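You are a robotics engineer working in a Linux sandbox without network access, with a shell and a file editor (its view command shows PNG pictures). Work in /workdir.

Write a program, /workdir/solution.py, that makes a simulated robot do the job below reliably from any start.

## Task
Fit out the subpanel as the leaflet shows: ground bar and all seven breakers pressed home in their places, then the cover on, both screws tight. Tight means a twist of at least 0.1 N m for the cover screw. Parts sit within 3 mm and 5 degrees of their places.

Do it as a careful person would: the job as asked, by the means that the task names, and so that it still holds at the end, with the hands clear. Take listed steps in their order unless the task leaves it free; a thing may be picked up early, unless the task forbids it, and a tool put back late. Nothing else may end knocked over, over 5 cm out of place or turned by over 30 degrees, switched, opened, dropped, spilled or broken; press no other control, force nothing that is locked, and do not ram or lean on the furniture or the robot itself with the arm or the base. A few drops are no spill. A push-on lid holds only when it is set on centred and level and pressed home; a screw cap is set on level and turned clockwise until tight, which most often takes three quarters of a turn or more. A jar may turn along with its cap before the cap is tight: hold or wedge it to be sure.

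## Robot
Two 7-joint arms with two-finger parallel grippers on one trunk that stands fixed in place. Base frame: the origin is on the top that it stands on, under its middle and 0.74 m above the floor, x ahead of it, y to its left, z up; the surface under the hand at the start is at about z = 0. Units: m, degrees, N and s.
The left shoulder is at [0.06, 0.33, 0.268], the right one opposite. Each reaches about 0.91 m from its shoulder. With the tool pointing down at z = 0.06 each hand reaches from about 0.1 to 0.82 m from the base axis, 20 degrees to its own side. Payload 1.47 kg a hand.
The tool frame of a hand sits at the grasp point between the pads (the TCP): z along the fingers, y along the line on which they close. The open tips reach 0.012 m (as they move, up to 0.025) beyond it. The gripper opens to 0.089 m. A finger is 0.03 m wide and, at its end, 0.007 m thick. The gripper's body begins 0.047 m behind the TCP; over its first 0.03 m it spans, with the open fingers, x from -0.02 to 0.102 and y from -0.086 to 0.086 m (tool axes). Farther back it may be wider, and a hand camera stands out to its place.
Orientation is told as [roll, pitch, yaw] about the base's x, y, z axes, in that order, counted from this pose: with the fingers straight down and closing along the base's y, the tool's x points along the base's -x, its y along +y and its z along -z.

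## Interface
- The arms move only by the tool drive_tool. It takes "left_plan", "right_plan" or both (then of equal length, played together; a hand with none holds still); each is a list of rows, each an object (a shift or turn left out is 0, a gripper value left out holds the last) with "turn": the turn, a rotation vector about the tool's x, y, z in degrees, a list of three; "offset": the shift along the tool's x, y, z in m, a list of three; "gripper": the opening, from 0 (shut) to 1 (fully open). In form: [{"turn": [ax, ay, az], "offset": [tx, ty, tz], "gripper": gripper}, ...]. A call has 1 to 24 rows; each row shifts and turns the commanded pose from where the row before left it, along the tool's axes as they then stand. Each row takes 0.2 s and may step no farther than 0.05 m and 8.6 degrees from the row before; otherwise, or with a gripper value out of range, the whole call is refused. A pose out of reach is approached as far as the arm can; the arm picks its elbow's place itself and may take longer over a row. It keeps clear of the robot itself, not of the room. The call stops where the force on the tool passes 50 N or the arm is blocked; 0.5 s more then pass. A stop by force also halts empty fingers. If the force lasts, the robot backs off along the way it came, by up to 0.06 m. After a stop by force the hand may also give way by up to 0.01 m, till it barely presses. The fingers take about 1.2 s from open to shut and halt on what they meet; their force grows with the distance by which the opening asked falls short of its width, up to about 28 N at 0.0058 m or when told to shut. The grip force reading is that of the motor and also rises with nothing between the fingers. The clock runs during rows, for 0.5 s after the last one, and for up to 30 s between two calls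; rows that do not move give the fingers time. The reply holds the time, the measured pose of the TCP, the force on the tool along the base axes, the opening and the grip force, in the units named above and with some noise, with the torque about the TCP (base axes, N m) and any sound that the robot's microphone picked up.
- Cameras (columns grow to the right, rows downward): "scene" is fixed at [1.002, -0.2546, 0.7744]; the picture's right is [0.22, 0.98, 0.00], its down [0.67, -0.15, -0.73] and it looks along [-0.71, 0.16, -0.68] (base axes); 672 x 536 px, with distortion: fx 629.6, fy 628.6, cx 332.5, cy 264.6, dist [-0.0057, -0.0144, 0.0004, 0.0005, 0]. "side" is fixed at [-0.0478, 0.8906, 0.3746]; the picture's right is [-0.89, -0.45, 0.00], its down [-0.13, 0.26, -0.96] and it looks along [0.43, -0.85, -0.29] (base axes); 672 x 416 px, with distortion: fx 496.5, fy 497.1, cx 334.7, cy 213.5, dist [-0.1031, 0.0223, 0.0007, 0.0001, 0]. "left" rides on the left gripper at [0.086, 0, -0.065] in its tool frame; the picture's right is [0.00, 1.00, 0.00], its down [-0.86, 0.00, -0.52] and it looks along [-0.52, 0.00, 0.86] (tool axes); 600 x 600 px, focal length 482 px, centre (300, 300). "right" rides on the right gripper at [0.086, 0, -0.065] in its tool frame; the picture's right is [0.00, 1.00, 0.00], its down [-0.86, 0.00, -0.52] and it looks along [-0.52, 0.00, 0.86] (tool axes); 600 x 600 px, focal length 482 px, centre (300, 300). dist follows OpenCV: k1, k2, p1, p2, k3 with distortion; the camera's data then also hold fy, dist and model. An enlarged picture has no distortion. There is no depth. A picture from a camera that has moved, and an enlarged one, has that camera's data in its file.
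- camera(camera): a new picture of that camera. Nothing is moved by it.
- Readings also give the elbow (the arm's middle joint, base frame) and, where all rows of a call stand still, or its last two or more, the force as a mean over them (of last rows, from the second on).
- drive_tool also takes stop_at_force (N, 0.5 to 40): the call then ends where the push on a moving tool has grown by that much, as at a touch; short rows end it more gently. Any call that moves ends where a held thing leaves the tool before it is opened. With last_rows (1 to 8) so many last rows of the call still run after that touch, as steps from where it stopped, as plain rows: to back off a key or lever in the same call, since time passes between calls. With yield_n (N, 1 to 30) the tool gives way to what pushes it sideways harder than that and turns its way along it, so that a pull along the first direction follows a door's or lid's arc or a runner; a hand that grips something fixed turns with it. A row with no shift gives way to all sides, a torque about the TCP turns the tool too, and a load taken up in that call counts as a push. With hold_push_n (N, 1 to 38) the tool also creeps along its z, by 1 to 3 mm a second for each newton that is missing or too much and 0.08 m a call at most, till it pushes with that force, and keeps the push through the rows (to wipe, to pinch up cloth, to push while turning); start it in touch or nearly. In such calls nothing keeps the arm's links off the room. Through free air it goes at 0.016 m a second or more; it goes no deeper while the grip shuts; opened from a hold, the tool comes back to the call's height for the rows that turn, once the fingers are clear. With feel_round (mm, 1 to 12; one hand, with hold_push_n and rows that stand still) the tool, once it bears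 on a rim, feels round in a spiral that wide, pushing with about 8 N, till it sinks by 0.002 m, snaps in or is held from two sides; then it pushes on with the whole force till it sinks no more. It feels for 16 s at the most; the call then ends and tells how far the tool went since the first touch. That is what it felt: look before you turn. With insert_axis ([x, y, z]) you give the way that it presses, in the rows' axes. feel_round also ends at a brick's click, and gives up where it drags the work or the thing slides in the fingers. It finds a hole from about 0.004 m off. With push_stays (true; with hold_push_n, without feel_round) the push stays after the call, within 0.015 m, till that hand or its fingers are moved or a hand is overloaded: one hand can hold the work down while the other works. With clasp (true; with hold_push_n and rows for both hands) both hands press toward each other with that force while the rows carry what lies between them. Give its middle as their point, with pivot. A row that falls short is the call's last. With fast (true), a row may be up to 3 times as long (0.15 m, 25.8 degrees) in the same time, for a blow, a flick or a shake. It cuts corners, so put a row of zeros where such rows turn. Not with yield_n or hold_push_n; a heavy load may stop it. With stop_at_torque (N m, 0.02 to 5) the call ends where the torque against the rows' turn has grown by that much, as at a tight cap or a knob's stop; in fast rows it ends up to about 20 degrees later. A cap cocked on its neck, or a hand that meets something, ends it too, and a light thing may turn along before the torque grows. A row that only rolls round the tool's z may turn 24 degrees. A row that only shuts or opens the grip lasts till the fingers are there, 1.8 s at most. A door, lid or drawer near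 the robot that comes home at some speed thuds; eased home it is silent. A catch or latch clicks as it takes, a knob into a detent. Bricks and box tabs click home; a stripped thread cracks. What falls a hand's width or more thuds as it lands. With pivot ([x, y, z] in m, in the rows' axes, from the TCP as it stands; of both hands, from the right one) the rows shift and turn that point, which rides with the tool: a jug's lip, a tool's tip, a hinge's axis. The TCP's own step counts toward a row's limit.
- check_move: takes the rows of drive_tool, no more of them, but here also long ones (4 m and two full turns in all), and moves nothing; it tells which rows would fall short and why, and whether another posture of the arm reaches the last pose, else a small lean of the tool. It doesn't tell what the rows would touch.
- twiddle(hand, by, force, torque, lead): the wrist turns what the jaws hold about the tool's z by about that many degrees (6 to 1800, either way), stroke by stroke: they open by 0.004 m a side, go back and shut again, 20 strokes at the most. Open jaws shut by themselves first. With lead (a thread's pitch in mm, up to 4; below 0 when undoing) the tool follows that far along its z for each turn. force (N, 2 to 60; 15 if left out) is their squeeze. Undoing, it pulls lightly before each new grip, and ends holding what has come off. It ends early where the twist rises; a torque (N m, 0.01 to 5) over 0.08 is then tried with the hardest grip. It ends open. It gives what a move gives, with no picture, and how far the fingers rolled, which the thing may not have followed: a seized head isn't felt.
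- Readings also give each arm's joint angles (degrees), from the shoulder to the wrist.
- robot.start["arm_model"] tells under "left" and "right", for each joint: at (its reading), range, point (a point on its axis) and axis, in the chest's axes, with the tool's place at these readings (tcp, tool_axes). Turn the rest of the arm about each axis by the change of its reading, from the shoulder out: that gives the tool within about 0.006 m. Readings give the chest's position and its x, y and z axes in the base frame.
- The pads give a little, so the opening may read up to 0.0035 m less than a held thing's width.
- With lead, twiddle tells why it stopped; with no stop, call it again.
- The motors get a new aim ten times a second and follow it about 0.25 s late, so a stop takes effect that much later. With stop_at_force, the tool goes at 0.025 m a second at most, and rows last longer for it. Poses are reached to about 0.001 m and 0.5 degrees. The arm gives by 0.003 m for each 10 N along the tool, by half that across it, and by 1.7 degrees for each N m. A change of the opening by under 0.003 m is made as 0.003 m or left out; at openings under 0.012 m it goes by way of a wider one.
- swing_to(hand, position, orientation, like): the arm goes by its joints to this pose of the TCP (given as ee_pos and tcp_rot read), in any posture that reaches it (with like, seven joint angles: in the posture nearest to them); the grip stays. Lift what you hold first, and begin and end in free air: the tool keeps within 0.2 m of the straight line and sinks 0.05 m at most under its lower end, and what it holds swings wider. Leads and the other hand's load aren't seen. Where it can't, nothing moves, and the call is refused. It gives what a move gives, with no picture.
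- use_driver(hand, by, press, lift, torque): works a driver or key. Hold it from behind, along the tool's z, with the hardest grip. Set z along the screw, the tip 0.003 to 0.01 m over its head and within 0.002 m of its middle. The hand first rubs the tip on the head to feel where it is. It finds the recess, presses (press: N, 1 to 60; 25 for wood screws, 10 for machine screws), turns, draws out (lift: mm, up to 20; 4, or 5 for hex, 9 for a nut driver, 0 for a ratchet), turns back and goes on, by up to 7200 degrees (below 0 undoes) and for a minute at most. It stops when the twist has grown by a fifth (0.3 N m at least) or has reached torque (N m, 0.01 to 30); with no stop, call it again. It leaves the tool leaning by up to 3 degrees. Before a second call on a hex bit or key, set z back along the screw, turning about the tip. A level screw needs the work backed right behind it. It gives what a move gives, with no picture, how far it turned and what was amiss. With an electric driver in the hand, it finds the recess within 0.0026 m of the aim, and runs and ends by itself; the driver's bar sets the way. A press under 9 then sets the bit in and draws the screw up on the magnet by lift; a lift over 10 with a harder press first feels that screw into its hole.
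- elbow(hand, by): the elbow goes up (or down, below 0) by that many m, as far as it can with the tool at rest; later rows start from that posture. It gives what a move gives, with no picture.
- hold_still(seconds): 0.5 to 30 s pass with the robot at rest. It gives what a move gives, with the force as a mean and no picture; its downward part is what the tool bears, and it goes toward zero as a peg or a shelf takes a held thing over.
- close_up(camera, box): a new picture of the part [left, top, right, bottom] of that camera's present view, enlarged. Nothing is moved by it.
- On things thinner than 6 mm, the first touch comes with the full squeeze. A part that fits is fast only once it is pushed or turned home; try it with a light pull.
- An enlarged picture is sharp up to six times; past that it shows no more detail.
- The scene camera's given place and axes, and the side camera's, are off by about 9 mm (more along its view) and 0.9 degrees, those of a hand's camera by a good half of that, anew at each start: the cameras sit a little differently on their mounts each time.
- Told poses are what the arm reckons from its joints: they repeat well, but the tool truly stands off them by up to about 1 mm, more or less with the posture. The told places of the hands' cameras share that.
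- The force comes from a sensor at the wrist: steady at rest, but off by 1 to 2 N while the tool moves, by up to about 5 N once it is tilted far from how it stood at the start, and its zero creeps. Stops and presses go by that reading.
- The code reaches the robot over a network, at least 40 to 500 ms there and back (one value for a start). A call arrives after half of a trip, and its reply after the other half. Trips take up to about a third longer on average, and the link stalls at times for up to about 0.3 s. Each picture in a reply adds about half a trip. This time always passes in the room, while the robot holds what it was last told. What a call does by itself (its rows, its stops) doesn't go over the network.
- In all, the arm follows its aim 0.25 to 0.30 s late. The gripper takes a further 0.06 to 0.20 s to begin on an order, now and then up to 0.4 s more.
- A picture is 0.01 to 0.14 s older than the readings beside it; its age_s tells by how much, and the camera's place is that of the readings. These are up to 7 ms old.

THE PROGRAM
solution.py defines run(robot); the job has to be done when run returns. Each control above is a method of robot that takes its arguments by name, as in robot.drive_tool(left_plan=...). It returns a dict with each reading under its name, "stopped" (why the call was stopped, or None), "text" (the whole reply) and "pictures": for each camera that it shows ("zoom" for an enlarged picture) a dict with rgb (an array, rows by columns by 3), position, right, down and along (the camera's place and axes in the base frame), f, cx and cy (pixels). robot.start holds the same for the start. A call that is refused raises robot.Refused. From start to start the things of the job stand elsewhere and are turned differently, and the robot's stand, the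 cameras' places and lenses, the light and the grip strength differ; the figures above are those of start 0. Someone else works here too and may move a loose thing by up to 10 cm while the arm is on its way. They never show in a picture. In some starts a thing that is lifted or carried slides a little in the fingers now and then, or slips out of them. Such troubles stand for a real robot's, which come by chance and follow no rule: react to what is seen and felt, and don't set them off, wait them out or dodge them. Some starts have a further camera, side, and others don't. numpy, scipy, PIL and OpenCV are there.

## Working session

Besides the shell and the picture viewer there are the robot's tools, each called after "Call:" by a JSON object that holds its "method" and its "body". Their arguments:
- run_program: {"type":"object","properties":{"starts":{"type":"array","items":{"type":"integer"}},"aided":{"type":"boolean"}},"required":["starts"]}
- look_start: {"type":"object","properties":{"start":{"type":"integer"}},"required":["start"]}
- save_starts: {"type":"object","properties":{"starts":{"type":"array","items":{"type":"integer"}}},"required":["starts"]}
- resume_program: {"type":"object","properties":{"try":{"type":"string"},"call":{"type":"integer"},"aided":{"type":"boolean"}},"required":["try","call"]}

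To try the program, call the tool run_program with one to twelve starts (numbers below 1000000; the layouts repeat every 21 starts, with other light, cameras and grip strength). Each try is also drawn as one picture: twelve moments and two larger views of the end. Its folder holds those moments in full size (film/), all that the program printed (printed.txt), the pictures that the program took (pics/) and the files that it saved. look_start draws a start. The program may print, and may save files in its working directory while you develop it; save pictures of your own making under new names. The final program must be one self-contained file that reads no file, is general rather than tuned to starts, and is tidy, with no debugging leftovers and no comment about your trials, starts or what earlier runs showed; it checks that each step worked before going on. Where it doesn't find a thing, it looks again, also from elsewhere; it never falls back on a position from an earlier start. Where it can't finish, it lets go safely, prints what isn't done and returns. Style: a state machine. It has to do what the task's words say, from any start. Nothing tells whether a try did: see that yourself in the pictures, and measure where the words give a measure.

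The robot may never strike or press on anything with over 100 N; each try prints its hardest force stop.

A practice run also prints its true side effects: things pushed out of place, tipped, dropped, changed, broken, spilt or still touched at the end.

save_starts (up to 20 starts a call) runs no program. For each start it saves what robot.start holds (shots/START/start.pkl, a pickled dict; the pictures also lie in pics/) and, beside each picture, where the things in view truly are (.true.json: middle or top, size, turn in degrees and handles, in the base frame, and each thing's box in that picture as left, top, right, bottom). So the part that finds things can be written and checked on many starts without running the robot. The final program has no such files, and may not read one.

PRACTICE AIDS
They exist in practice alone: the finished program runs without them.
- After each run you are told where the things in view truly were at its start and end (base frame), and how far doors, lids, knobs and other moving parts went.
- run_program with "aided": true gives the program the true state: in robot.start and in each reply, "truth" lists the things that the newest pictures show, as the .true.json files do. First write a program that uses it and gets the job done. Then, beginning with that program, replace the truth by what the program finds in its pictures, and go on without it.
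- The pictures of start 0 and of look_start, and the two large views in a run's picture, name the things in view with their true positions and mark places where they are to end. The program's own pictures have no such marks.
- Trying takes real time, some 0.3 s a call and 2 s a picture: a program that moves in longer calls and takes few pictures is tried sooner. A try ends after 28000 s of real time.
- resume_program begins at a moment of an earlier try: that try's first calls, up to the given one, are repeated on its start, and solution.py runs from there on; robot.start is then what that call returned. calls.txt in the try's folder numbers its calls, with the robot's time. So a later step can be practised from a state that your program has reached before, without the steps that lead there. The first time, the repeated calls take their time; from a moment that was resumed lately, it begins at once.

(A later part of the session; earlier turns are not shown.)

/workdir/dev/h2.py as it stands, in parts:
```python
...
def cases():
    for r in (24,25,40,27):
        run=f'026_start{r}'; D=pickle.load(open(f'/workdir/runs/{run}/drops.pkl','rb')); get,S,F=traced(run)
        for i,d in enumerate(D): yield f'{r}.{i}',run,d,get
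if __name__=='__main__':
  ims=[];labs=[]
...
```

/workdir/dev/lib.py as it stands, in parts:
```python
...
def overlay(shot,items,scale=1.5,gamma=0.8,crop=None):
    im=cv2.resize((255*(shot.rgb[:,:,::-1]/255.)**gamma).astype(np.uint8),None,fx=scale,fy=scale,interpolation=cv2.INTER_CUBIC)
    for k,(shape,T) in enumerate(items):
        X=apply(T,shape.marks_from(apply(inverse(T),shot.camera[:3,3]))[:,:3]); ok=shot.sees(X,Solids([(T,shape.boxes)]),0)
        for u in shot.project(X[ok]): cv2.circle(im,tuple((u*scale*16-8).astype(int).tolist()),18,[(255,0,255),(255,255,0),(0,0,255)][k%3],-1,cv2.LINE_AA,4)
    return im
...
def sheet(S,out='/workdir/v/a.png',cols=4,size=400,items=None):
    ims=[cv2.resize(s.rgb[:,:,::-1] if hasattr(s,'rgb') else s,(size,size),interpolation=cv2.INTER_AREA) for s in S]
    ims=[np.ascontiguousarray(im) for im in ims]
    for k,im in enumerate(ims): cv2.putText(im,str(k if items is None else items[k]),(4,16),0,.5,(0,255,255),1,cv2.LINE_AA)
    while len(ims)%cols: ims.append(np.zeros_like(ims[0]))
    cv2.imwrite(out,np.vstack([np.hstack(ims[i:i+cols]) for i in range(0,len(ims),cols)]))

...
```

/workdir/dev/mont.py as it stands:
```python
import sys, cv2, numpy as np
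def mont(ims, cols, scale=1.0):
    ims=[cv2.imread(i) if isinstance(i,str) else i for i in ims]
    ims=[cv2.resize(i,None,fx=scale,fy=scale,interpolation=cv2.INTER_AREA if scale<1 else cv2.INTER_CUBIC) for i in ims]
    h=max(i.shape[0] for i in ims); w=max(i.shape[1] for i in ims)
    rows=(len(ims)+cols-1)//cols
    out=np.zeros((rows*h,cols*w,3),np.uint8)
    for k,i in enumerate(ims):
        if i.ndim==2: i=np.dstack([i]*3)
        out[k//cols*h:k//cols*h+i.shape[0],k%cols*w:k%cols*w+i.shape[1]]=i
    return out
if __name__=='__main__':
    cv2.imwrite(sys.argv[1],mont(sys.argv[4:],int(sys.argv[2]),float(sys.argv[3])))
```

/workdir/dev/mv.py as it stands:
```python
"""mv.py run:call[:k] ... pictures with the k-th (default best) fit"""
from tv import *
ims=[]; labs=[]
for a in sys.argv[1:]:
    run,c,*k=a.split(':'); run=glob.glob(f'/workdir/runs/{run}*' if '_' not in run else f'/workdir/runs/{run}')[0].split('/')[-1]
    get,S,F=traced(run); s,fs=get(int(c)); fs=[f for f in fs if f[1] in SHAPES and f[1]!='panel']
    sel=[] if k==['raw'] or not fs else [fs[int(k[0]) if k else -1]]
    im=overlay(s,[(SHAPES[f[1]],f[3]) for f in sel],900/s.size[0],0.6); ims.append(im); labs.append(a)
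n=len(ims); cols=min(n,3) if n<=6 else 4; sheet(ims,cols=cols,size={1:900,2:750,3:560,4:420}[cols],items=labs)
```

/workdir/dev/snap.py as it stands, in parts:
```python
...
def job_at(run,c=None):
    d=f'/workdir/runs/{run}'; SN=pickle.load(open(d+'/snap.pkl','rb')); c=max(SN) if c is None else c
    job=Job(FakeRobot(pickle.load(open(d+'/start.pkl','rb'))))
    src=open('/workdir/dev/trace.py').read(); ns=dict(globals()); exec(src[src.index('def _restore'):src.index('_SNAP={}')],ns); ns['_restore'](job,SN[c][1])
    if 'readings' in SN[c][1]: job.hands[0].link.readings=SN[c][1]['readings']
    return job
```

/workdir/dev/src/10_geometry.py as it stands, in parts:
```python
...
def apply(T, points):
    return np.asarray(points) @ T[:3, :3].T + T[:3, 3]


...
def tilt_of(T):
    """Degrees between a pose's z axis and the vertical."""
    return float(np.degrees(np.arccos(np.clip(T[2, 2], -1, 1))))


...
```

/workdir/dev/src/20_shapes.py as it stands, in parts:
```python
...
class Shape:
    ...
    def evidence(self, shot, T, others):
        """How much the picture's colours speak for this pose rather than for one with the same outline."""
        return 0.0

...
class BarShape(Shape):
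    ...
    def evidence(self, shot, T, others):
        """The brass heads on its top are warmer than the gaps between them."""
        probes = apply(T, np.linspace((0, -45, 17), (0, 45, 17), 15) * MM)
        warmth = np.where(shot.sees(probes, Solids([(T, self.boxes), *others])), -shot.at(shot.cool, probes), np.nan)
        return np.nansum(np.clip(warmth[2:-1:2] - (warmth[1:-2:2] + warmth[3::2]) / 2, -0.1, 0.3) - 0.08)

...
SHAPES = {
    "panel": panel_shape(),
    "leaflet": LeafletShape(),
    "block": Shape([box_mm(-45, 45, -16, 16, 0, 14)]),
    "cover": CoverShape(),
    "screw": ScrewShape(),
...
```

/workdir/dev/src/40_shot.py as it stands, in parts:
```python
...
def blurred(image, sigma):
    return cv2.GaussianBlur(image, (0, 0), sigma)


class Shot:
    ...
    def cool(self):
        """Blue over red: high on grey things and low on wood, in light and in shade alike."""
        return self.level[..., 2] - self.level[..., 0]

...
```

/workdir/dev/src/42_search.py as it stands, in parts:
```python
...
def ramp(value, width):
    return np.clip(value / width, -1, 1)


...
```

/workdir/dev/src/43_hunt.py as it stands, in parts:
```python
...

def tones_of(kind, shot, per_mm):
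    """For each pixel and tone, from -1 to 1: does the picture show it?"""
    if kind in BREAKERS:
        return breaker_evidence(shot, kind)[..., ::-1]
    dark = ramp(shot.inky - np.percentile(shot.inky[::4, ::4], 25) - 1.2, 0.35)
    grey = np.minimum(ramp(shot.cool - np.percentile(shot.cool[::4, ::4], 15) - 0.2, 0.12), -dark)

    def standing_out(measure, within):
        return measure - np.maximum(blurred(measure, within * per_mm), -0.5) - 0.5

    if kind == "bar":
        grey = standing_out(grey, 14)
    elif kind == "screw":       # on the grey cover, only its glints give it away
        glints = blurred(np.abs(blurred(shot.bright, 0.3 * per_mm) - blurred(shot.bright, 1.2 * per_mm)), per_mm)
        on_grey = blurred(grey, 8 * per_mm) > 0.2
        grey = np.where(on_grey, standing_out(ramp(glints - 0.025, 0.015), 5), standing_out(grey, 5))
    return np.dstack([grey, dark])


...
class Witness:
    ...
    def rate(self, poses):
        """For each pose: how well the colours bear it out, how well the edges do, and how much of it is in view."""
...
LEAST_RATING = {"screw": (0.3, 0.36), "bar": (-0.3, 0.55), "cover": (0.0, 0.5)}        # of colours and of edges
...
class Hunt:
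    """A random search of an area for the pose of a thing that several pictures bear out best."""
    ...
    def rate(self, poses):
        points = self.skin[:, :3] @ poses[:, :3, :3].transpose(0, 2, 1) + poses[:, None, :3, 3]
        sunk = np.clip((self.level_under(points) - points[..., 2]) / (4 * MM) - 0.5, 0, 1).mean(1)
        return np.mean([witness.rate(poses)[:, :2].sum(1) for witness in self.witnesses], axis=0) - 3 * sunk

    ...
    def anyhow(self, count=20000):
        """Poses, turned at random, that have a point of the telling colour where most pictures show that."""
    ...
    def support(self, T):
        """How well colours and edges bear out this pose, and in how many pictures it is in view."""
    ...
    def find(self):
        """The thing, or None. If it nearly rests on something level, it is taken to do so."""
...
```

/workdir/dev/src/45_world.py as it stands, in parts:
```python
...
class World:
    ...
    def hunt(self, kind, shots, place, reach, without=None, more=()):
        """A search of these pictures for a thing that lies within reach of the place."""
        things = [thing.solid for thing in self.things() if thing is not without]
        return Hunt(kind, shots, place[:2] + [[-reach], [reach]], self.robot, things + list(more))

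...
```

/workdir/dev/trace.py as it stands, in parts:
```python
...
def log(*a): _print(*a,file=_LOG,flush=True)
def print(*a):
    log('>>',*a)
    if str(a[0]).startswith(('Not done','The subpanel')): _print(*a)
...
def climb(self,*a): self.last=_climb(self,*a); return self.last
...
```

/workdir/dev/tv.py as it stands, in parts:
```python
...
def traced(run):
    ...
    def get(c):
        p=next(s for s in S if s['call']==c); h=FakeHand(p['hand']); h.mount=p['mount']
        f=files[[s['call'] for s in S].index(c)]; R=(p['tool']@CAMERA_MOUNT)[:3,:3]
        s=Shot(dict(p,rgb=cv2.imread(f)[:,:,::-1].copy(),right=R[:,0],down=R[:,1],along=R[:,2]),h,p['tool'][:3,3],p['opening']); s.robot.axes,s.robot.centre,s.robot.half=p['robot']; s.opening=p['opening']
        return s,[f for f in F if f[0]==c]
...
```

```bash
cd /workdir/dev; sed -n '1,400p' src/20_shapes.py | grep -n "" | sed -n '1,200p' | cut -d: -f2-
```

```text
# ------------------------------------------------------------------------------------------------
# The shapes of the parts and of the hand. Each part's frame is that of the panel once it is fitted:
# x towards the slot numbers, y towards slot 1, z up from the part's underside.
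# ------------------------------------------------------------------------------------------------

def line_marks(a, b, spacing, bright=(0, 0, 0)):
    """Rows of [point, direction, way to the brighter side] along a straight edge."""
    a, b = np.asarray(a, float), np.asarray(b, float)
    length = np.linalg.norm(b - a)
    count = max(2, int(length / spacing))
    points = a + ((np.arange(count) + 1) / (count + 1))[:, None] * (b - a)
    return np.hstack([points, np.tile(np.r_[(b - a) / length, bright], (count, 1))])


def rectangle_marks(x0, x1, y0, y1, z, spacing, inside=0):
    """A level rectangle (mm) whose inside is brighter (1), darker (-1) or either (0)."""
    corner = np.array([(x0, y0, z), (x1, y0, z), (x1, y1, z), (x0, y1, z)]) * MM
    inward = np.array([(0, 1, 0), (-1, 0, 0), (0, -1, 0), (1, 0, 0)])
    return np.vstack([line_marks(corner[i], corner[(i + 1) % 4], spacing * MM, inside * inward[i])
                      for i in range(4)])


def circle_marks(x, y, z, radius, count, inside=0):
    angle = np.arange(count) * 2 * np.pi / count
    outward = np.c_[np.cos(angle), np.sin(angle), 0 * angle]
    return np.hstack([(np.array([x, y, z]) + radius * outward) * MM,
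                      np.cross((0, 0, 1), outward), -inside * outward])


def box_marks(box, spacing):
    corner = corners_of(box)
    return np.vstack([line_marks(corner[i], corner[j], spacing * MM)
                      for i, j in itertools.combinations(range(8), 2) if i ^ j in (1, 2, 4)])


UPWARD = {"+z": np.eye(4), "-z": turn("x", 180), "+y": turn("x", 90), "-y": turn("x", -90),
          "+x": turn("y", -90), "-x": turn("y", 90)}


class Shape:
    """The boxes that a thing fills, and the edges by which it is located."""

    twin = None         # a turn that leaves the outline as it is, but not the way round
    ups = ("+z",)       # the axes that may be upward when it rests
    steepest = 180      # the greatest tilt at which it may come to lie

    def __init__(self, boxes, marks=(np.zeros((0, 9)),)):
        self.boxes = np.array(boxes)
        self.marks = np.vstack(marks)
        self.bounds = np.array([self.boxes[:, 0].min(0), self.boxes[:, 1].max(0)])
        self.middle = self.bounds.mean(0)
        self.radius = np.linalg.norm(self.bounds[1] - self.middle)

    def marks_from(self, eye):
        """The marks to use when the shape is seen from `eye`, given in its own frame."""
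        return self.marks

    def evidence(self, shot, T, others):
        """How much the picture's colours speak for this pose rather than for one with the same outline."""
        return 0.0

    def lookalikes(self, T):
        """The poses that may be taken for this one from afar."""
        return [T]

    def plain(self, T):
        """The usual one of the poses that are the same as this one."""
        return T

    def joined(self, other, T):
        """This shape with another one fitted to it at pose T."""
        corners = apply(T, corners_of(other.boxes))
        marks = other.marks_from(np.array((0.0, 0.1, 1.0)))
        marks = np.hstack([apply(T, marks[:, :3]), marks[:, 3:6] @ T[:3, :3].T, marks[:, 6:] @ T[:3, :3].T])
        return Shape(np.vstack([self.boxes, np.stack([corners.min(1), corners.max(1)], 1)]), [self.marks, marks])

    def resting(self, up, x=0.0, y=0.0, yaw=0.0):
        """The pose with the named axis ("+z", "-y", ...) upward and the middle above (x, y)."""
        tipped = UPWARD[up] @ shift(*-self.middle)
        return shift(x, y, -apply(tipped, corners_of(self.bounds))[:, 2].min()) @ turn("z", yaw) @ tipped

    def settled(self, T):
        """The resting pose nearest to this one."""
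        def nearest(up):
            spin = T[:3, :3] @ self.resting(up)[:3, :3].T
            return self.resting(up, *apply(T, self.middle)[:2], heading((spin[0, 0] + spin[1, 1], spin[1, 0] - spin[0, 1])))
        return min(map(nearest, self.ups), key=lambda rest: angle_between(rest, T))


class ScrewShape(Shape):
    """A shank and a head, both round, so its marks are its outline as seen."""

    SIDES = ((2.75, 1.2, 20), (5.5, 20, 23))                        # radius, from z, to z (mm)
    RIMS = ((2.0, 0, -1), (2.7, 20, 1), (5.5, 20, -1), (5.5, 23, 1))    # radius, z, the way that it faces

    def __init__(self):
        super().__init__([box_mm(-2.0, 2.0, -2.0, 2.0, 0.5, 20), box_mm(-4.2, 4.2, -4.2, 4.2, 20.3, 23.3)])

    def marks_from(self, eye):
        side = np.cross((0, 0, 1), eye)
        side /= np.linalg.norm(side)
        marks = [line_marks((radius * way + (0, 0, low)) * MM, (radius * way + (0, 0, high)) * MM, 0.8 * MM)
                 for radius, low, high in self.SIDES for way in (side, -side)]
        for radius, z, facing in self.RIMS:
            ring = circle_marks(0, 0, z, radius, 32)
            marks.append(ring[(ring[:, :2] @ eye[:2] < 0) == (facing * (eye[2] - z * MM) > 0)])
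        if eye[2] > np.linalg.norm(eye[:2]) / 2:
            marks.append(circle_marks(0, 0, 24, 4.7, 32))
        return np.vstack(marks)

    def resting(self, up, x=0.0, y=0.0, yaw=0.0):
        """Lying on the edge of its head and on its tip, with the head towards `yaw`."""
        return shift(x, y, 4.25 * MM) @ turn("z", yaw) @ turn("y", 81.3) @ shift(*-self.middle)

    def plain(self, T):
        return shift(*T[:3, 3]) @ turn("z", heading(T[:3, 2])) @ turn("y", tilt_of(T))

    def settled(self, T):
        """It may also stand on its tip or on its head."""
        (x, y, _), yaw = apply(T, self.middle), heading(T[:3, 2])
        standing = [shift(x, y, z) @ turn("z", yaw) @ turn("y", tilt) for z, tilt in ((0, 0), (0.024, 180))]
        return min([self.resting("+z", x, y, yaw), *standing], key=lambda rest: abs(tilt_of(rest) - tilt_of(T)))


class BarShape(Shape):
    """Its faces mirror the bench when seen at a slant, so only the one that faces the eye is used."""

    twin = shift(z=0.016) @ turn("y", 180)
    ups = ("+z", "-z", "+x", "-x")

    def __init__(self):
        box = box_mm(-6, 6, -55, 55, 0, 16)
        edges = [box_marks(box, spacing) for spacing in (4, 1.3)]
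        super().__init__([box], [edges[0][edges[0][:, 4] != 0], edges[1][edges[1][:, 4] == 0]]
                         + [circle_marks(0, y, 16.2, 3.3, 8) for y in np.linspace(-45, 45, 8)]
                         + [rectangle_marks(-3.1, 3.1, y - 3.1, y + 3.1, 0, 2) for y in (-40, 40)])

    def marks_from(self, eye):
        offset = eye - self.middle
        axis = np.argmax(np.abs(offset) * (1.0, 0.3, 1.0))
        level = self.bounds[int(offset[axis] > 0), axis]
        heads = 0.5 * MM if np.linalg.norm(offset) < 0.15 else 0.01 * MM      # they only show well from near by
        return self.marks[np.abs(self.marks[:, axis] - level) < heads]

    def evidence(self, shot, T, others):
        """The brass heads on its top are warmer than the gaps between them."""
        probes = apply(T, np.linspace((0, -45, 17), (0, 45, 17), 15) * MM)
        warmth = np.where(shot.sees(probes, Solids([(T, self.boxes), *others])), -shot.at(shot.cool, probes), np.nan)
        return np.nansum(np.clip(warmth[2:-1:2] - (warmth[1:-2:2] + warmth[3::2]) / 2, -0.1, 0.3) - 0.08)

    def lookalikes(self, T):
        rolled = [T @ shift(*self.middle) @ turn("y", roll) @ shift(*-self.middle) for roll in (0, 90, 180, 270)]
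        lowest = [apply(other, corners_of(self.bounds))[:, 2].min() for other in rolled]
        return [raised(other, lowest[0] - z) for other, z in zip(rolled, lowest)]


class BreakerShape(Shape):
    """A dark body, a coloured cap, a toggle to one side and a white dot on the shoulder below it."""

    twin = turn("z", 180)
    ups = ("+z", "+y", "-y", "+x", "-x")

    def __init__(self, poles):
        half, toggle = np.array([12.3, 6.0]) + 14.0 * (poles - 1)
        boxes = [box_mm(-37, 37, -half, half, 0, 45), box_mm(-20, 20, -half, half, 45, 59.8),
                 box_mm(-11.8, -4.2, -toggle, toggle, 59.8, 69.7)]
        self.dots = np.array([(-29, 28 * pole - 14 * (poles - 1), 45) for pole in range(poles)]) * MM
        super().__init__(boxes, [box_marks(box, spacing) for box, spacing in zip(boxes, (4, 3, 3))]
                         + [circle_marks(*dot / MM, 1.7, 6, 1) for dot in self.dots])

    def evidence(self, shot, T, others):
        """The toggle hides the colour of what is behind it, and the dot is bright."""
        blockers = Solids([(T, self.boxes[:2]), *others])
        toggle = corners_of(self.boxes[2] + [[2 * MM], [-2 * MM]])
        total = 0.0
        for probes, measure in ((toggle, lambda c: -np.ptp(c, axis=1) / 2), (self.dots, lambda c: c.mean(1) / 6)):
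            here, mirrored = apply(T, probes), apply(T @ self.twin, probes)
            seen = shot.sees(here, blockers) & shot.sees(mirrored, blockers)
            total += np.mean(seen * (measure(shot.at(shot.soft, here)) - measure(shot.at(shot.soft, mirrored))))
        return total / 2


SLOT_PITCH = 0.028
RIM_HEIGHT = 0.058
BOSSES = ((-0.0685, 0.1245), (0.0685, -0.1245))


def panel_shape():
    walls = [box_mm(-82, -79, -135, 135, 0, 58), box_mm(79, 82, -135, 135, 0, 58),
             box_mm(-82, 82, -135, -132, 0, 58), box_mm(-82, 82, 132, 135, 0, 58)]
    inner = [box_mm(-70, -54, -60, 60, 0, 30), box_mm(-40, -38, -113, 113, 0, 26),
             box_mm(38, 40, -113, 113, 0, 26), box_mm(-79, 79, -132, 132, 0, 3),
             box_mm(-11, 11, -158, 158, 0, 6), box_mm(-40, 40, -113, 113, 0, 11)]
    inner += [box_mm(11, 25, y - 1, y + 1, 0, 25) for y in range(-98, 99, 28)]
    marks = [rectangle_marks(-82, 82, -135, 135, 58, 8), rectangle_marks(-79, 79, -132, 132, 58, 8, -1)]
    for x, y in np.array(BOSSES) / MM:
        inner.append(box_mm(x - 6, x + 6, y - 6, y + 6, 0, 58))
        marks += [circle_marks(x, y, 58, 7.9, 12, 1), circle_marks(x, y, 58, 2.1, 16, -1)]
    marks += [circle_marks(-62, y, 38, 2.1, 8, 1) for y in (-40, 40)]
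    marks += [rectangle_marks(47.3, 60.0, y - 6.15, y + 6.15, 3.5, 5, 1) for y in np.arange(-98, 99, 28)]
```

```bash
cd /workdir; cat > dev/st.py <<'E'
import glob,re,collections,sys
D=collections.defaultdict(list); C=collections.defaultdict(list)
for f in sorted(glob.glob('/workdir/runs/'+sys.argv[1]+'_*/log.txt')):
    sh=[]; state=''
    for l in open(f):
        if not l.startswith((' ','>','\n')): state=l.split()[0]
        m=re.match(r'\s+fit locate_load (\w+) pic(\d+) share ([\d.]+)',l)
        if m: sh.append(float(m[3])); kind=m[1]; pic=m[2]
        m=re.match(r'\s+locate_load (\w+) by (\w+)',l)
        if m and sh:
            k='breaker' if kind in('red','yellow','blue','green') else kind
            D[k,m[1]==m[2],state in('regrip',)].append((max(sh),f.split('/')[3].replace('_start','/')+':'+pic)); sh=[]
        m=re.match(r'\s+fit check (\w+) pic(\d+) share ([\d.]+)',l)
        if m: C['bar' if m[1]=='bar' else 'breaker'].append((float(m[3]),f.split('/')[3].replace('_start','/')+':'+m[2]))
for k,v in sorted(D.items())+sorted(C.items()):
    v.sort(); print(k,len(v),'median',v[len(v)//2][0],' '.join(f'{a}@{b}' for a,b in v[:9]))
E
python dev/st.py "02[4-9]"
```

```text
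('bar', False, True) 22 median 0.9 0.34@029/31:82 0.76@024/4:65 0.79@026/40:78 0.81@026/4:65 0.81@029/29:59 0.82@029/21:63 0.85@027/29:63 0.86@029/32:65 0.87@029/25:73
('bar', True, False) 69 median 0.93 0.49@029/31:100 0.59@029/31:91 0.63@029/31:95 0.79@024/10:81 0.8@026/40:88 0.82@024/10:77 0.83@027/29:73 0.85@026/1:70 0.85@027/25:82
('bar', True, True) 70 median 0.92 0.26@029/31:69 0.3@029/31:81 0.46@029/31:89 0.75@026/40:77 0.77@027/32:72 0.78@027/25:80 0.79@029/32:72 0.81@024/4:54 0.81@026/4:54
('breaker', False, True) 125 median 0.93 0.73@024/0:364 0.77@024/4:449 0.77@026/4:179 0.78@026/40:336 0.78@026/4:232 0.79@024/1:286 0.8@024/0:172 0.8@024/20:374 0.81@024/4:188
('breaker', True, False) 225 median 0.9 0.74@026/4:308 0.75@026/40:207 0.76@024/1:209 0.76@024/4:202 0.76@024/4:292 0.76@026/4:249 0.77@024/0:182 0.77@026/20:375 0.77@026/4:245
('breaker', True, True) 373 median 0.91 0.73@024/20:380 0.73@026/4:480 0.75@026/40:227 0.76@024/0:228 0.76@024/4:379 0.76@024/4:456 0.76@026/40:133 0.76@026/40:184 0.77@024/1:338
('cover', True, False) 30 median 0.75 0.68@029/38:542 0.7@024/4:554 0.7@029/38:546 0.71@024/4:558 0.71@029/22:453 0.72@024/0:446 0.72@024/0:450 0.72@026/20:489 0.72@029/29:471
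('cover', True, True) 15 median 0.73 0.67@026/20:482 0.71@024/0:443 0.71@026/1:414 0.72@024/1:421 0.72@024/4:551 0.72@029/21:433 0.72@029/29:468 0.73@029/22:447 0.75@026/27:497
('screw', False, True) 8 median 0.83 0.7@024/1:504 0.77@024/20:610 0.81@024/0:604 0.81@024/20:622 0.83@024/0:591 0.86@024/1:491 0.9@024/1:539 0.93@024/1:552
('screw', True, False) 18 median 0.85 0.72@024/1:513 0.76@026/1:529 0.77@026/1:593 0.78@026/1:533 0.81@026/20:570 0.81@026/4:642 0.82@024/0:617 0.84@026/1:589 0.84@026/20:574
('screw', True, True) 35 median 0.86 0.7@024/1:511 0.75@026/4:617 0.76@026/1:561 0.77@024/0:585 0.78@024/20:603 0.79@024/0:590 0.79@026/4:623 0.8@026/20:547 0.81@026/1:507
bar 44 median 1.0 0.64@029/31:106 0.68@029/31:137 0.71@029/31:122 0.75@026/4:99 0.78@024/4:88 0.86@026/4:87 1.0@024/0:87 1.0@024/0:99 1.0@024/10:89
breaker 118 median 0.93 0.56@026/1:545 0.64@026/4:659 0.77@024/0:624 0.78@024/20:647 0.8@026/4:321 0.8@026/4:348 0.81@024/4:301 0.81@026/4:258 0.83@024/4:212
```

```bash
cd /workdir/dev; cat h3.py snap.py; sed -n 1,60p lib.py
```

```text
from h2 import *
def rating(H,T):
    for w in H.witnesses: w.focus(min(H.shape.radius/.05,1))
    return [round(float(x),2) for x in H.support(T)]
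for k in list(SHAPES): LEAST_RATING[k]=(-9,-9)
for tag,run,d,get in cases():
    if sys.argv[2:] and tag not in sys.argv[2:]: continue
    job=job_at(run,d['snap']); W=job.world; k=d['kind']; sh=SHAPES[k]; line=f'{tag} {k}'
    if sys.argv[1]=='pos':
      for mode in('near','far'):
        shots=[get(c)[0] for c in d[mode]][:3]; t0=time.time()
        H=W.hunt(k,shots,d['truth']+(.01 if mode=='near' else .05),.06 if mode=='near' else .16); th=H.find()
        line+=f" |{mode} "+(f"err {np.linalg.norm(th.middle-d['truth'])*1000:.1f} tilt {tilt_of(th.T):.1f} {rating(H,th.T)} {time.time()-t0:.0f}s" if th else 'None')
    else:
      for mode in('near','far'):
        shots=[get(c)[0] for c in d[mode]][:3]; line+=f' |{mode}'
        for kk in ('screw','bar','blue' if k!='blue' else 'red','cover'):
            if kk==k or (kk=='cover' and mode=='near'): continue
            H=W.hunt(kk,shots,d['truth'] if mode=='near' else d['place'],.06 if mode=='near' else .16); th=H.find()
            line+=f" {kk} "+(f"{rating(H,th.T)}" if th else 'None')
    print(line,flush=True)
from tv import *
class FakeRobot:
    class Refused(Exception): pass
    def __init__(s,start): s.start=start
def job_at(run,c=None):
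    d=f'/workdir/runs/{run}'; SN=pickle.load(open(d+'/snap.pkl','rb')); c=max(SN) if c is None else c
    job=Job(FakeRobot(pickle.load(open(d+'/start.pkl','rb'))))
    src=open('/workdir/dev/trace.py').read(); ns=dict(globals()); exec(src[src.index('def _restore'):src.index('_SNAP={}')],ns); ns['_restore'](job,SN[c][1])
    if 'readings' in SN[c][1]: job.hands[0].link.readings=SN[c][1]['readings']
    return job
"""dev loader: execs the source parts into one namespace"""
import glob,os,sys,pickle
sys.path.insert(0,'/workdir/dev')
for _f in sorted(glob.glob('/workdir/dev/src/*.py')):
    exec(compile(open(_f).read(),_f,'exec'))
from mont import mont
LEAFLET_LEAN=29.8
np.set_printoptions(suppress=True,linewidth=200,precision=2)
class FakeHand:
    def __init__(s,name): s.name=name; s.mount=CAMERA_MOUNT.copy()
def overlay(shot,items,scale=1.5,gamma=0.8,crop=None):
    im=cv2.resize((255*(shot.rgb[:,:,::-1]/255.)**gamma).astype(np.uint8),None,fx=scale,fy=scale,interpolation=cv2.INTER_CUBIC)
    for k,(shape,T) in enumerate(items):
        X=apply(T,shape.marks_from(apply(inverse(T),shot.camera[:3,3]))[:,:3]); ok=shot.sees(X,Solids([(T,shape.boxes)]),0)
        for u in shot.project(X[ok]): cv2.circle(im,tuple((u*scale*16-8).astype(int).tolist()),18,[(255,0,255),(255,255,0),(0,0,255)][k%3],-1,cv2.LINE_AA,4)
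    return im
def wire(im,shot,T,boxes,scale=1.5,col=(0,255,0)):
    for b in boxes:
        u=shot.project(apply(T,corners_of(b)))*scale
        for i,j in itertools.combinations(range(8),2):
            if i^j in(1,2,4): cv2.line(im,tuple(u[i].astype(int).tolist()),tuple(u[j].astype(int).tolist()),col,1,cv2.LINE_AA)
    return im
def pstr(T): return f"{T[:3,3]*1000} rpy{Rotation.from_matrix(T[:3,:3]).as_euler('xyz',degrees=True)}"
def view_pose(target,dist,yaw,tilt=0):
    C=shift(*target)@turn('z',yaw)@turn('y',31.05-tilt)@DOWN@pose(CAMERA_MOUNT[:3,:3])@shift(z=-dist)
    return C@inverse(CAMERA_MOUNT)
def best_q(h,T):
    out=[]
    for sw in(0,.5,-.5,1,-1,1.5,-1.5):
        q,ok=h.arm.solve(T[None],h.arm.seeds(T[None],sw))
        if ok[0]: out.append((h.arm.strain(q)[0]+0.02*np.abs(q[0]-h.q).sum(),q[0]))
    c,q=min(out,key=lambda a:a[0],default=(np.inf,None)); return q if np.isfinite(c) else None
def go(h,T):
    q=best_q(h,T)
    if q is None: print('NO POSTURE',pstr(T)); return False
    try: s=h.swing(q)
    except Setback as e: print(e); return False
    if s or np.abs(h.q-q).max()>0.3: print(h.name,'go',s,'dq',np.degrees(h.q-q),'q',np.degrees(h.q).round(0))
    return True
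def brief(h,r,tag=''):
    extra=[l for l in r['text'].split('\n') if not l.startswith(('left_','right_','chest','time_s','left joints','right joints'))]
    print(tag,'t',r.get('time_s'),pstr(h.tool@DOWN),'F',h.reading('wrist_force'),'M',h.reading('torque'),'open',h.opening,h.reading('gripper_force'),extra)
SHOTS=[]
_look=Hand.look
def _l(self,*a,**k):
    s=_look(self,*a,**k); SHOTS.append(dict(rgb=s.rgb,f=s.focal,cx=s.centre[0],cy=s.centre[1],tool=s.tool,opening=self.opening,robot=(s.robot.axes,s.robot.centre,s.robot.half),hand=self.name,mount=self.mount.copy(),t=self.link.readings['time_s'])); return s
Hand.look=_l
def save_shots(): pickle.dump(SHOTS,open('shots.pkl','wb'))
def load_shots(d,last_mount=True):
    P=pickle.load(open(d+'/shots.pkl','rb')); H={h:FakeHand(h) for h in('left','right')}; out=[]
    for p in P:
        if last_mount: H[p['hand']].mount=p['mount']
        R=(p['tool']@CAMERA_MOUNT)[:3,:3]
        out.append(Shot(dict(p,right=R[:,0],down=R[:,1],along=R[:,2]),H[p['hand']],p['tool'][:3,3],p['opening']))
        if 'robot' in p: out[-1].robot.axes,out[-1].robot.centre,out[-1].robot.half=p['robot']
    return out

def calib_views(h,P,az):
    shots=[]
    for tg,d,yaw,tilt in [((0,0,0),.40,180,0),((0,-.07,0),.36,200,-10),((-.015,.06,0),.34,180,25),((0,0,0),.36,90,-5),((0,0,0),.34,-100,35)]:
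```

```bash
cd /workdir/dev; cat > b1.py <<'E'
from snap import *
run='029_start31'; job=job_at(run,137); W=job.world; get,S,F=traced(run)
th=W.loose[-1]; print(th.kind,th.middle)
shots=[get(c)[0] for c in (140,142,145)]
H=W.hunt('bar',shots,np.array((.295,-.032,.028)),.03,without=th); t=H.find()
print(t and (t.middle,tilt_of(t.T),H.support(t.T),H.rate(t.T[None])))
H2=W.hunt('bar',shots,th.middle,.1,without=th); P=H2.anyhow(); T=H2.climb(P); print(apply(T,th.shape.middle),H2.rate(T[None]),H2.support(T))
m=P[:,:3,:3]@th.shape.middle+P[:,:3,3]; print((np.linalg.norm(m-(.295,-.032,.028),axis=1)<.02).sum())
ims=[]
for w in H2.witnesses:
    ims.append(cv2.cvtColor((np.clip(w.tones[...,0]*.5+.5,0,1)*255).astype(np.uint8),cv2.COLOR_GRAY2BGR))
for s in shots: ims.append(overlay(s,[(th.shape,t.T)] if t else [],1,.6))
sheet(ims,cols=3,size=450,items=list(range(6)))
E
python b1.py
```

```text
bar [0.28 0.04 0.04]
None
[0.27 0.04 0.05] [0.25] (np.float32(-0.03336218), np.float32(0.29037684), np.float32(3.0))
576
```

View /workdir/v/a.png

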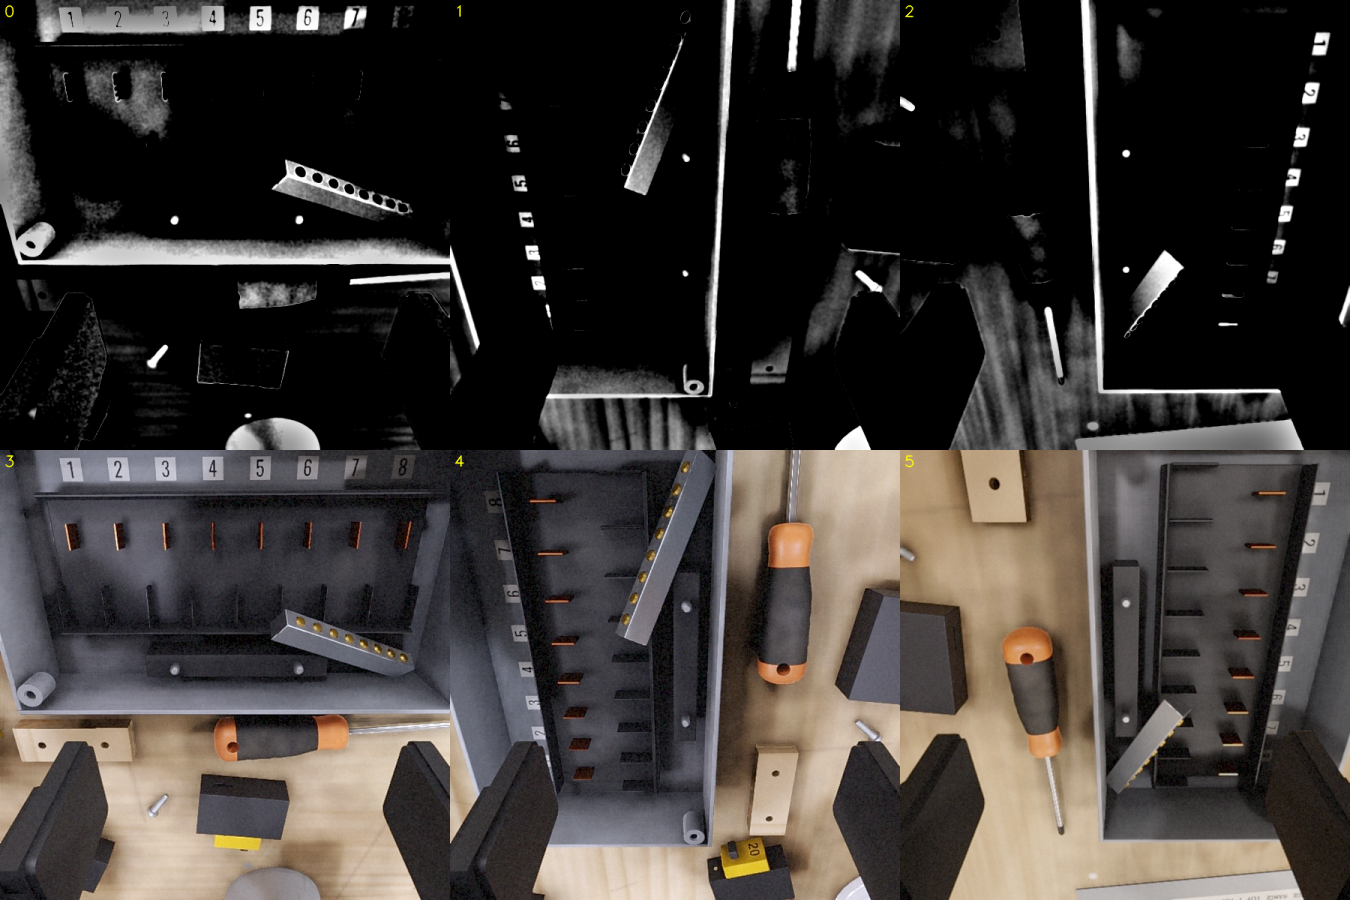

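```bash
cd /workdir/dev; cat h2.py | head -30; cat > b2.py <<'E'
from h2 import *
def barcases():
    run='029_start31'; job=job_at(run,137); W=job.world; get,S,F=traced(run); W.loose.pop()
    yield '31near',W,[get(c)[0] for c in (140,142,145)],np.array((.283,.04,.038)),.1,np.array((.295,-.032,.028))
    yield '31far',W,[get(c)[0] for c in (147,151,153)],np.array((.283,.04,.02)),.16,np.array((.295,-.032,.028))
    yield '31far2',W,[get(c)[0] for c in (193,196,199)],np.array((.33,-.06,.02)),.16,np.array((.295,-.032,.028))
    for tag,run,d,get in cases():
        job=job_at(run,d['snap']); W=job.world
        for mode in('near','far'):
            shots=[get(c)[0] for c in d[mode]][:3]
            if d['kind']=='bar' or mode=='far': yield tag+mode+d['kind'],W,shots,d['truth']+(.01 if mode=='near' else .05),.06 if mode=='near' else .16,d['truth'] if d['kind']=='bar' else None
if __name__=='__main__':
  LEAST_RATING['bar']=(-9,-9)
  for tag,W,shots,place,reach,truth in barcases():
    if truth is None and 'neg' not in sys.argv: continue
    H=W.hunt('bar',shots,place,reach); th=H.find()
    print(tag,th and (None if truth is None else round(np.linalg.norm(th.middle-truth)*1000,1),round(tilt_of(th.T)),np.round(H.support(th.T),2),H.rate(th.T[None])),flush=True)
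E
python b2.py
```

```text
from snap import *
import time
def cases():
    for r in (24,25,40,27):
        run=f'026_start{r}'; D=pickle.load(open(f'/workdir/runs/{run}/drops.pkl','rb')); get,S,F=traced(run)
        for i,d in enumerate(D): yield f'{r}.{i}',run,d,get
if __name__=='__main__':
  ims=[];labs=[]
  for tag,run,d,get in cases():
    if sys.argv[2:] and tag not in sys.argv[2:]: continue
    job=job_at(run,d['snap']); W=job.world; mode=sys.argv[1]
    shots=[get(c)[0] for c in d[mode]]; k=d['kind']; t0=time.time()
    area=(d['truth'][:2]+np.array([[-.05],[.07]])) if mode=='near' else d['place'][:2]+np.array([[-.17],[.17]])
    H=Hunt(k,shots,area,Solids(W.blockers())); P,sc=H.climb(H.anyhow(20000)); sh=SHAPES[k]
    err=[np.linalg.norm(apply(T,sh.middle)-d['truth'])*1000 for T in P]
    T,share=fit(sh,P[0],shots,spread(3,3,3,5,5,5),radii=NEAR,others=W.blockers())
    print(tag,k,'score',sc[[0,3,10,24]].round(2),'err',np.round(err)[[0,1,2,3,10,24]],'parts',np.mean([w.rate(P[:1])[0] for w in H.witnesses],0),'fit',round(share,2),round(np.linalg.norm(apply(T,sh.middle)-d['truth'])*1000,1),f'{time.time()-t0:.0f}s',flush=True)
    s=shots[0]; im=overlay(s,[(sh,T)],2,.6); u=s.project(apply(T,sh.middle))*2; r=int(min(max(sh.radius*1.5*s.focal*2/distance(s.camera,T),60),590)); u=np.clip(u,r,1200-r).astype(int)
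    ims.append(im[u[1]-r:u[1]+r,u[0]-r:u[0]+r]); labs.append(tag)
  sheet(ims,cols=4,size=380,items=labs)
31near (np.float64(120.6), 167, array([-0.03,  0.18,  3.  ], dtype=float32), array([0.1]))
31far (np.float64(157.6), 147, array([-0.24,  0.37,  2.51], dtype=float32), array([0.11]))
31far2 (np.float64(146.2), 129, array([-0.03,  0.47,  2.33], dtype=float32), array([0.33]))
24.0nearbar (np.float64(0.8), 84, array([0.05, 0.76, 3.  ], dtype=float32), array([0.82]))
24.0farbar (np.float64(0.7), 87, array([0.34, 0.88, 3.  ], dtype=float32), array([1.22]))
25.0nearbar (np.float64(0.8), 90, array([0.5 , 0.85, 3.  ], dtype=float32), array([1.35]))
25.0farbar (np.float64(1.4), 90, array([0.42, 0.85, 2.37], dtype=float32), array([1.]))
```

```bash
cd /workdir/dev; cat > b3.py <<'E'
from b2 import *
import b2,lib
G=Hunt.find.__globals__
old=G['tones_of']
def mk(th,soft,floor):
    def tones(kind,shot,per_mm):
        t=old(kind,shot,per_mm); b=blurred(shot.bright,.5*per_mm)
        lighter=ramp(b-blurred(shot.bright,10*per_mm)-th,soft)
        t[...,0]=np.maximum(np.maximum(t[...,0],lighter),floor); return t
    return tones
LEAST_RATING['bar']=(-9,-9)
C=[c for c in barcases() if c[5] is not None]
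for par in eval(sys.argv[1]):
    G['tones_of']=mk(*par); line=str(par)
    for tag,W,shots,place,reach,truth in C:
        H=W.hunt('bar',shots,place,reach); th=H.find()
        line+=f" | {np.linalg.norm(th.middle-truth)*1000:.0f} {np.round(H.support(th.T),2)}" if th else ' | None'
    print(line,flush=True)
E
grep -n "def ramp" -A3 src/*.py; python b3.py "[(.1,.1,-1),(.15,.15,-.5)]" & python b3.py "[(.05,.1,-1),(.1,.15,-.3)]"; wait
```

```text
src/42_search.py:93:def ramp(value, width):
src/42_search.py-94-    return np.clip(value / width, -1, 1)
src/42_search.py-95-
src/42_search.py-96-
(0.05, 0.1, -1) | 1 [0.75 0.79 2.98] | 1 [0.92 0.77 2.71] | 138 [0.37 0.33 3.  ] | 1 [0.83 0.77 3.  ] | 1 [1.06 0.88 3.  ] | 1 [0.82 0.85 3.  ] | 224 [0.82 0.4  3.  ]
(0.1, 0.1, -1) | 1 [0.69 0.8  2.98] | 1 [0.89 0.76 2.7 ] | 136 [0.33 0.43 3.  ] | 1 [0.8  0.77 3.  ] | 1 [1.   0.88 3.  ] | 1 [0.76 0.85 3.  ] | 241 [0.76 0.31 3.  ]
(0.15, 0.15, -0.5) | 1 [0.7  0.8  2.98] | 1 [0.86 0.81 2.7 ] | 131 [0.27 0.46 2.91] | 1 [0.81 0.76 3.  ] | 1 [0.97 0.88 3.  ] | 1 [0.74 0.85 3.  ] | 257 [0.64 0.39 3.  ]
(0.1, 0.15, -0.3) | 1 [0.78 0.8  2.98] | 1 [0.93 0.81 2.71] | 128 [0.5  0.38 2.59] | 1 [0.84 0.77 3.  ] | 1 [1.02 0.88 3.  ] | 1 [0.82 0.85 3.  ] | 1 [0.7  0.85 2.37]
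```

```bash
cd /workdir/dev; cat > b3.py <<'E'
from b2 import *
G=Hunt.find.__globals__
old=G['tones_of']
def mk(th,soft,floor,gain):
    def tones(kind,shot,per_mm):
        t=old(kind,shot,per_mm); b=blurred(shot.bright,.5*per_mm)
        lighter=ramp(b-blurred(shot.bright,10*per_mm)-th,soft)
        t[...,0]=gain*np.maximum(np.maximum(t[...,0],lighter),floor); return t
    return tones
LEAST_RATING['bar']=(-9,-9)
C=[c for c in barcases() if c[5] is not None]
for par in eval(sys.argv[1]):
    G['tones_of']=mk(*par); line=str(par)
    for tag,W,shots,place,reach,truth in C:
        line+=' |'
        for seed in (1,2):
            H=W.hunt('bar',shots,place,reach); H.dice=np.random.default_rng(seed); th=H.find()
            line+=f" {np.linalg.norm(th.middle-truth)*1000:.0f}" if th else ' None'
        line+=f" {np.round(H.support(th.T),2)[:2]}" if th else ''
    print(line,flush=True)
E
python b3.py "[(.1,.15,-.3,1),(.1,.15,-1,.5)]" & python b3.py "[(.1,.15,-.5,.6),(.15,.2,-.3,.7)]"; wait;  python mv.py 029_start31:193:raw 029_start31:196:raw 029_start31:199:raw
```

```text
(0.1, 0.15, -0.3, 1) | 1 5 [0.75 0.61] | 1 1 [0.93 0.81] | 143 139 [0.32 0.31] | 1 1 [0.84 0.76] | 1 1 [1.03 0.88] | 1 1 [0.82 0.85] | 228 142 [0.63 0.51]
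(0.1, 0.15, -0.5, 0.6) | 1 1 [0.45 0.8 ] | 1 1 [0.55 0.77] | 131 152 [0.08 0.42] | 1 1 [0.51 0.76] | 1 1 [0.61 0.88] | 1 1 [0.47 0.85] | 260 224 [0.4  0.36]
(0.15, 0.2, -0.3, 0.7) | 1 1 [0.5  0.79] | 1 1 [0.61 0.81] | 138 131 [0.21 0.51] | 1 1 [0.56 0.76] | 1 1 [0.71 0.88] | 1 1 [0.51 0.85] | 256 142 [0.39 0.51]
(0.1, 0.15, -1, 0.5) | 1 1 [0.34 0.79] | 1 1 [0.43 0.81] | 153 131 [0.12 0.48] | 1 1 [0.41 0.75] | 1 1 [0.49 0.88] | 1 1 [0.38 0.85] | 225 261 [0.36 0.39]
```

```bash
cd /workdir/dev; python - <<'E'
import re
s=open('b3.py').read()
s=s.replace("t[...,0]=gain*","lighter=np.minimum(lighter,ramp(shot.cool-np.percentile(shot.cool[::4,::4],15)-.2,.12)); t[...,0]=gain*")
open('b3.py','w').write(s)
E
python b3.py "[(.1,.15,-.3,1),(.1,.15,-1,1)]" & python b3.py "[(.1,.15,-.5,.7),(.05,.1,-1,1)]"; wait
```

```text
(0.1, 0.15, -0.5, 0.7) | 1 1 [0.45 0.8 ] | 1 1 [0.57 0.81] | 143 139 [0.17 0.37] | 1 1 [0.54 0.76] | 1 1 [0.61 0.88] | 1 1 [0.55 0.85] | 240 255 [0.51 0.39]
(0.1, 0.15, -0.3, 1) | 1 1 [0.67 0.79] | 1 1 [0.86 0.76] | 131 131 [0.47 0.44] | 1 1 [0.75 0.76] | 1 1 [0.87 0.88] | 1 1 [0.82 0.85] | 1 224 [0.71 0.37]
(0.05, 0.1, -1, 1) | 1 1 [0.57 0.79] | 1 1 [0.8  0.81] | 139 139 [0.32 0.46] | 1 1 [0.68 0.77] | 1 1 [0.82 0.88] | 1 1 [0.82 0.85] | 1 1 [0.73 0.85]
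(0.1, 0.15, -1, 1) | 1 1 [0.54 0.8 ] | 1 1 [0.75 0.81] | 131 130 [0.35 0.38] | 1 1 [0.72 0.76] | 1 1 [0.83 0.88] | 1 1 [0.73 0.85] | 241 224 [0.66 0.35]
```

View /workdir/v/a.png

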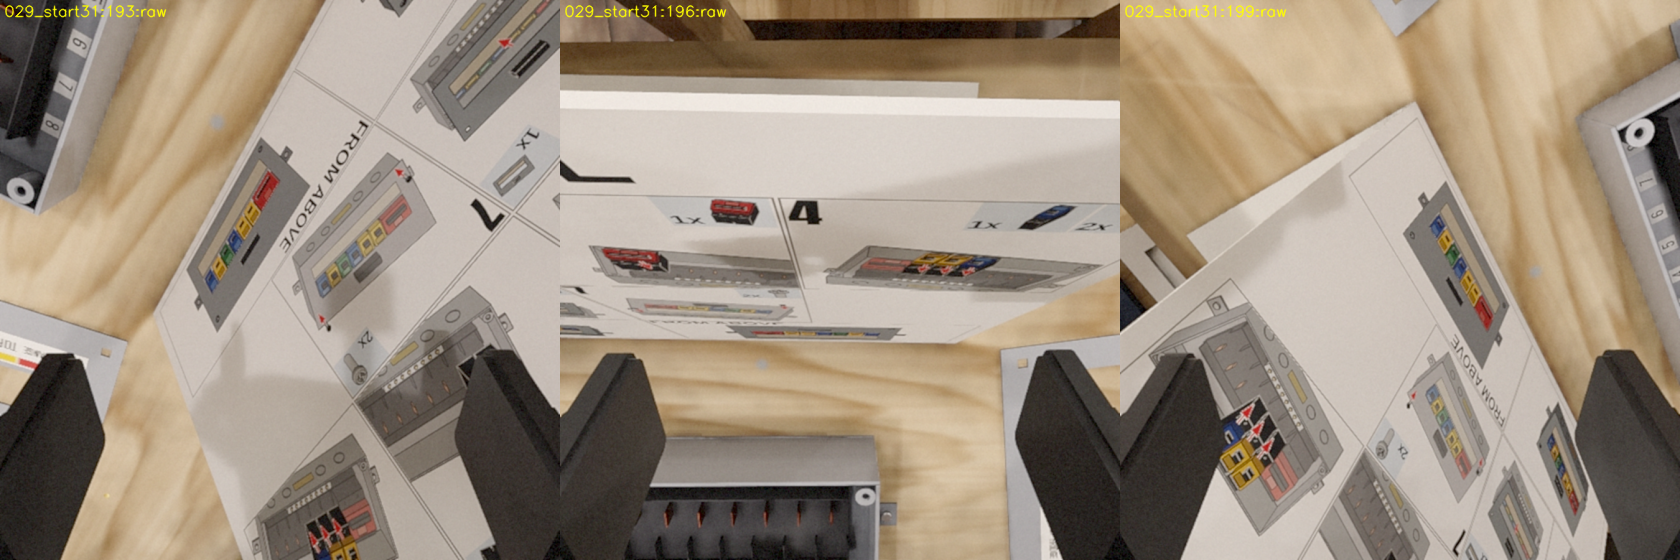

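```bash
cd /workdir/dev; cat ed.py; cat > b4.py <<'E'
from snap import *
out=[]
for d in sorted(glob.glob('/workdir/runs/02[6-9]_*')):
    run=d.split('/')[-1]
    try: get,S,F=traced(run)
    except Exception: continue
    for c,kind,T,T2,who in F:
        if kind=='bar' and who=='check':
            s=get(c)[0]; out.append(f"{run[:3]}/{run[9:]}:{c} {SHAPES['bar'].evidence(s,T2,[]):.2f}")
print(', '.join(out))
E
python b4.py
```

```text
import glob
def sub(a,b,count=1):
    """replace text in whichever source part holds it"""
    hits=[f for f in sorted(glob.glob('/workdir/dev/src/*.py'))+['/workdir/dev/trace.py'] if a in open(f).read()]
    assert hits,('not found',a[:70])
    n=sum(open(f).read().count(a) for f in hits); assert count is None or n==count,(n,a[:70])
    for f in hits: s=open(f).read(); open(f,'w').write(s.replace(a,b))
def block(start,end,new):
    """replace from start up to (not including) end"""
    hits=[f for f in sorted(glob.glob('/workdir/dev/src/*.py')) if start in open(f).read()]; assert len(hits)==1,(hits,start)
    s=open(hits[0]).read(); assert s.count(start)==1,start; i=s.index(start); j=s.index(end,i+len(start)) if end else len(s); open(hits[0],'w').write(s[:i]+new+s[j:])
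026/1:75 1.32, 026/1:87 1.32, 026/20:89 1.32, 026/20:101 1.32, 026/27:102 1.32, 026/27:114 1.32, 026/4:87 1.32, 026/4:99 1.32, 026/40:102 1.32, 026/40:115 1.32, 027/22:87 1.32, 027/25:94 1.32, 027/29:86 1.32, 027/31:144 1.32, 027/32:90 1.32, 027/38:152 1.32, 029/21:87 1.32, 029/21:102 1.32, 029/22:88 1.32, 029/22:105 1.32, 029/23:103 1.32, 029/23:116 1.32, 029/25:97 1.32, 029/25:110 1.32, 029/29:82 1.32, 029/29:94 1.32, 029/31:106 -0.55, 029/31:122 -0.59, 029/31:137 -0.49, 029/32:89 1.32, 029/32:103 1.32, 029/38:93 1.32, 029/38:106 1.32
```

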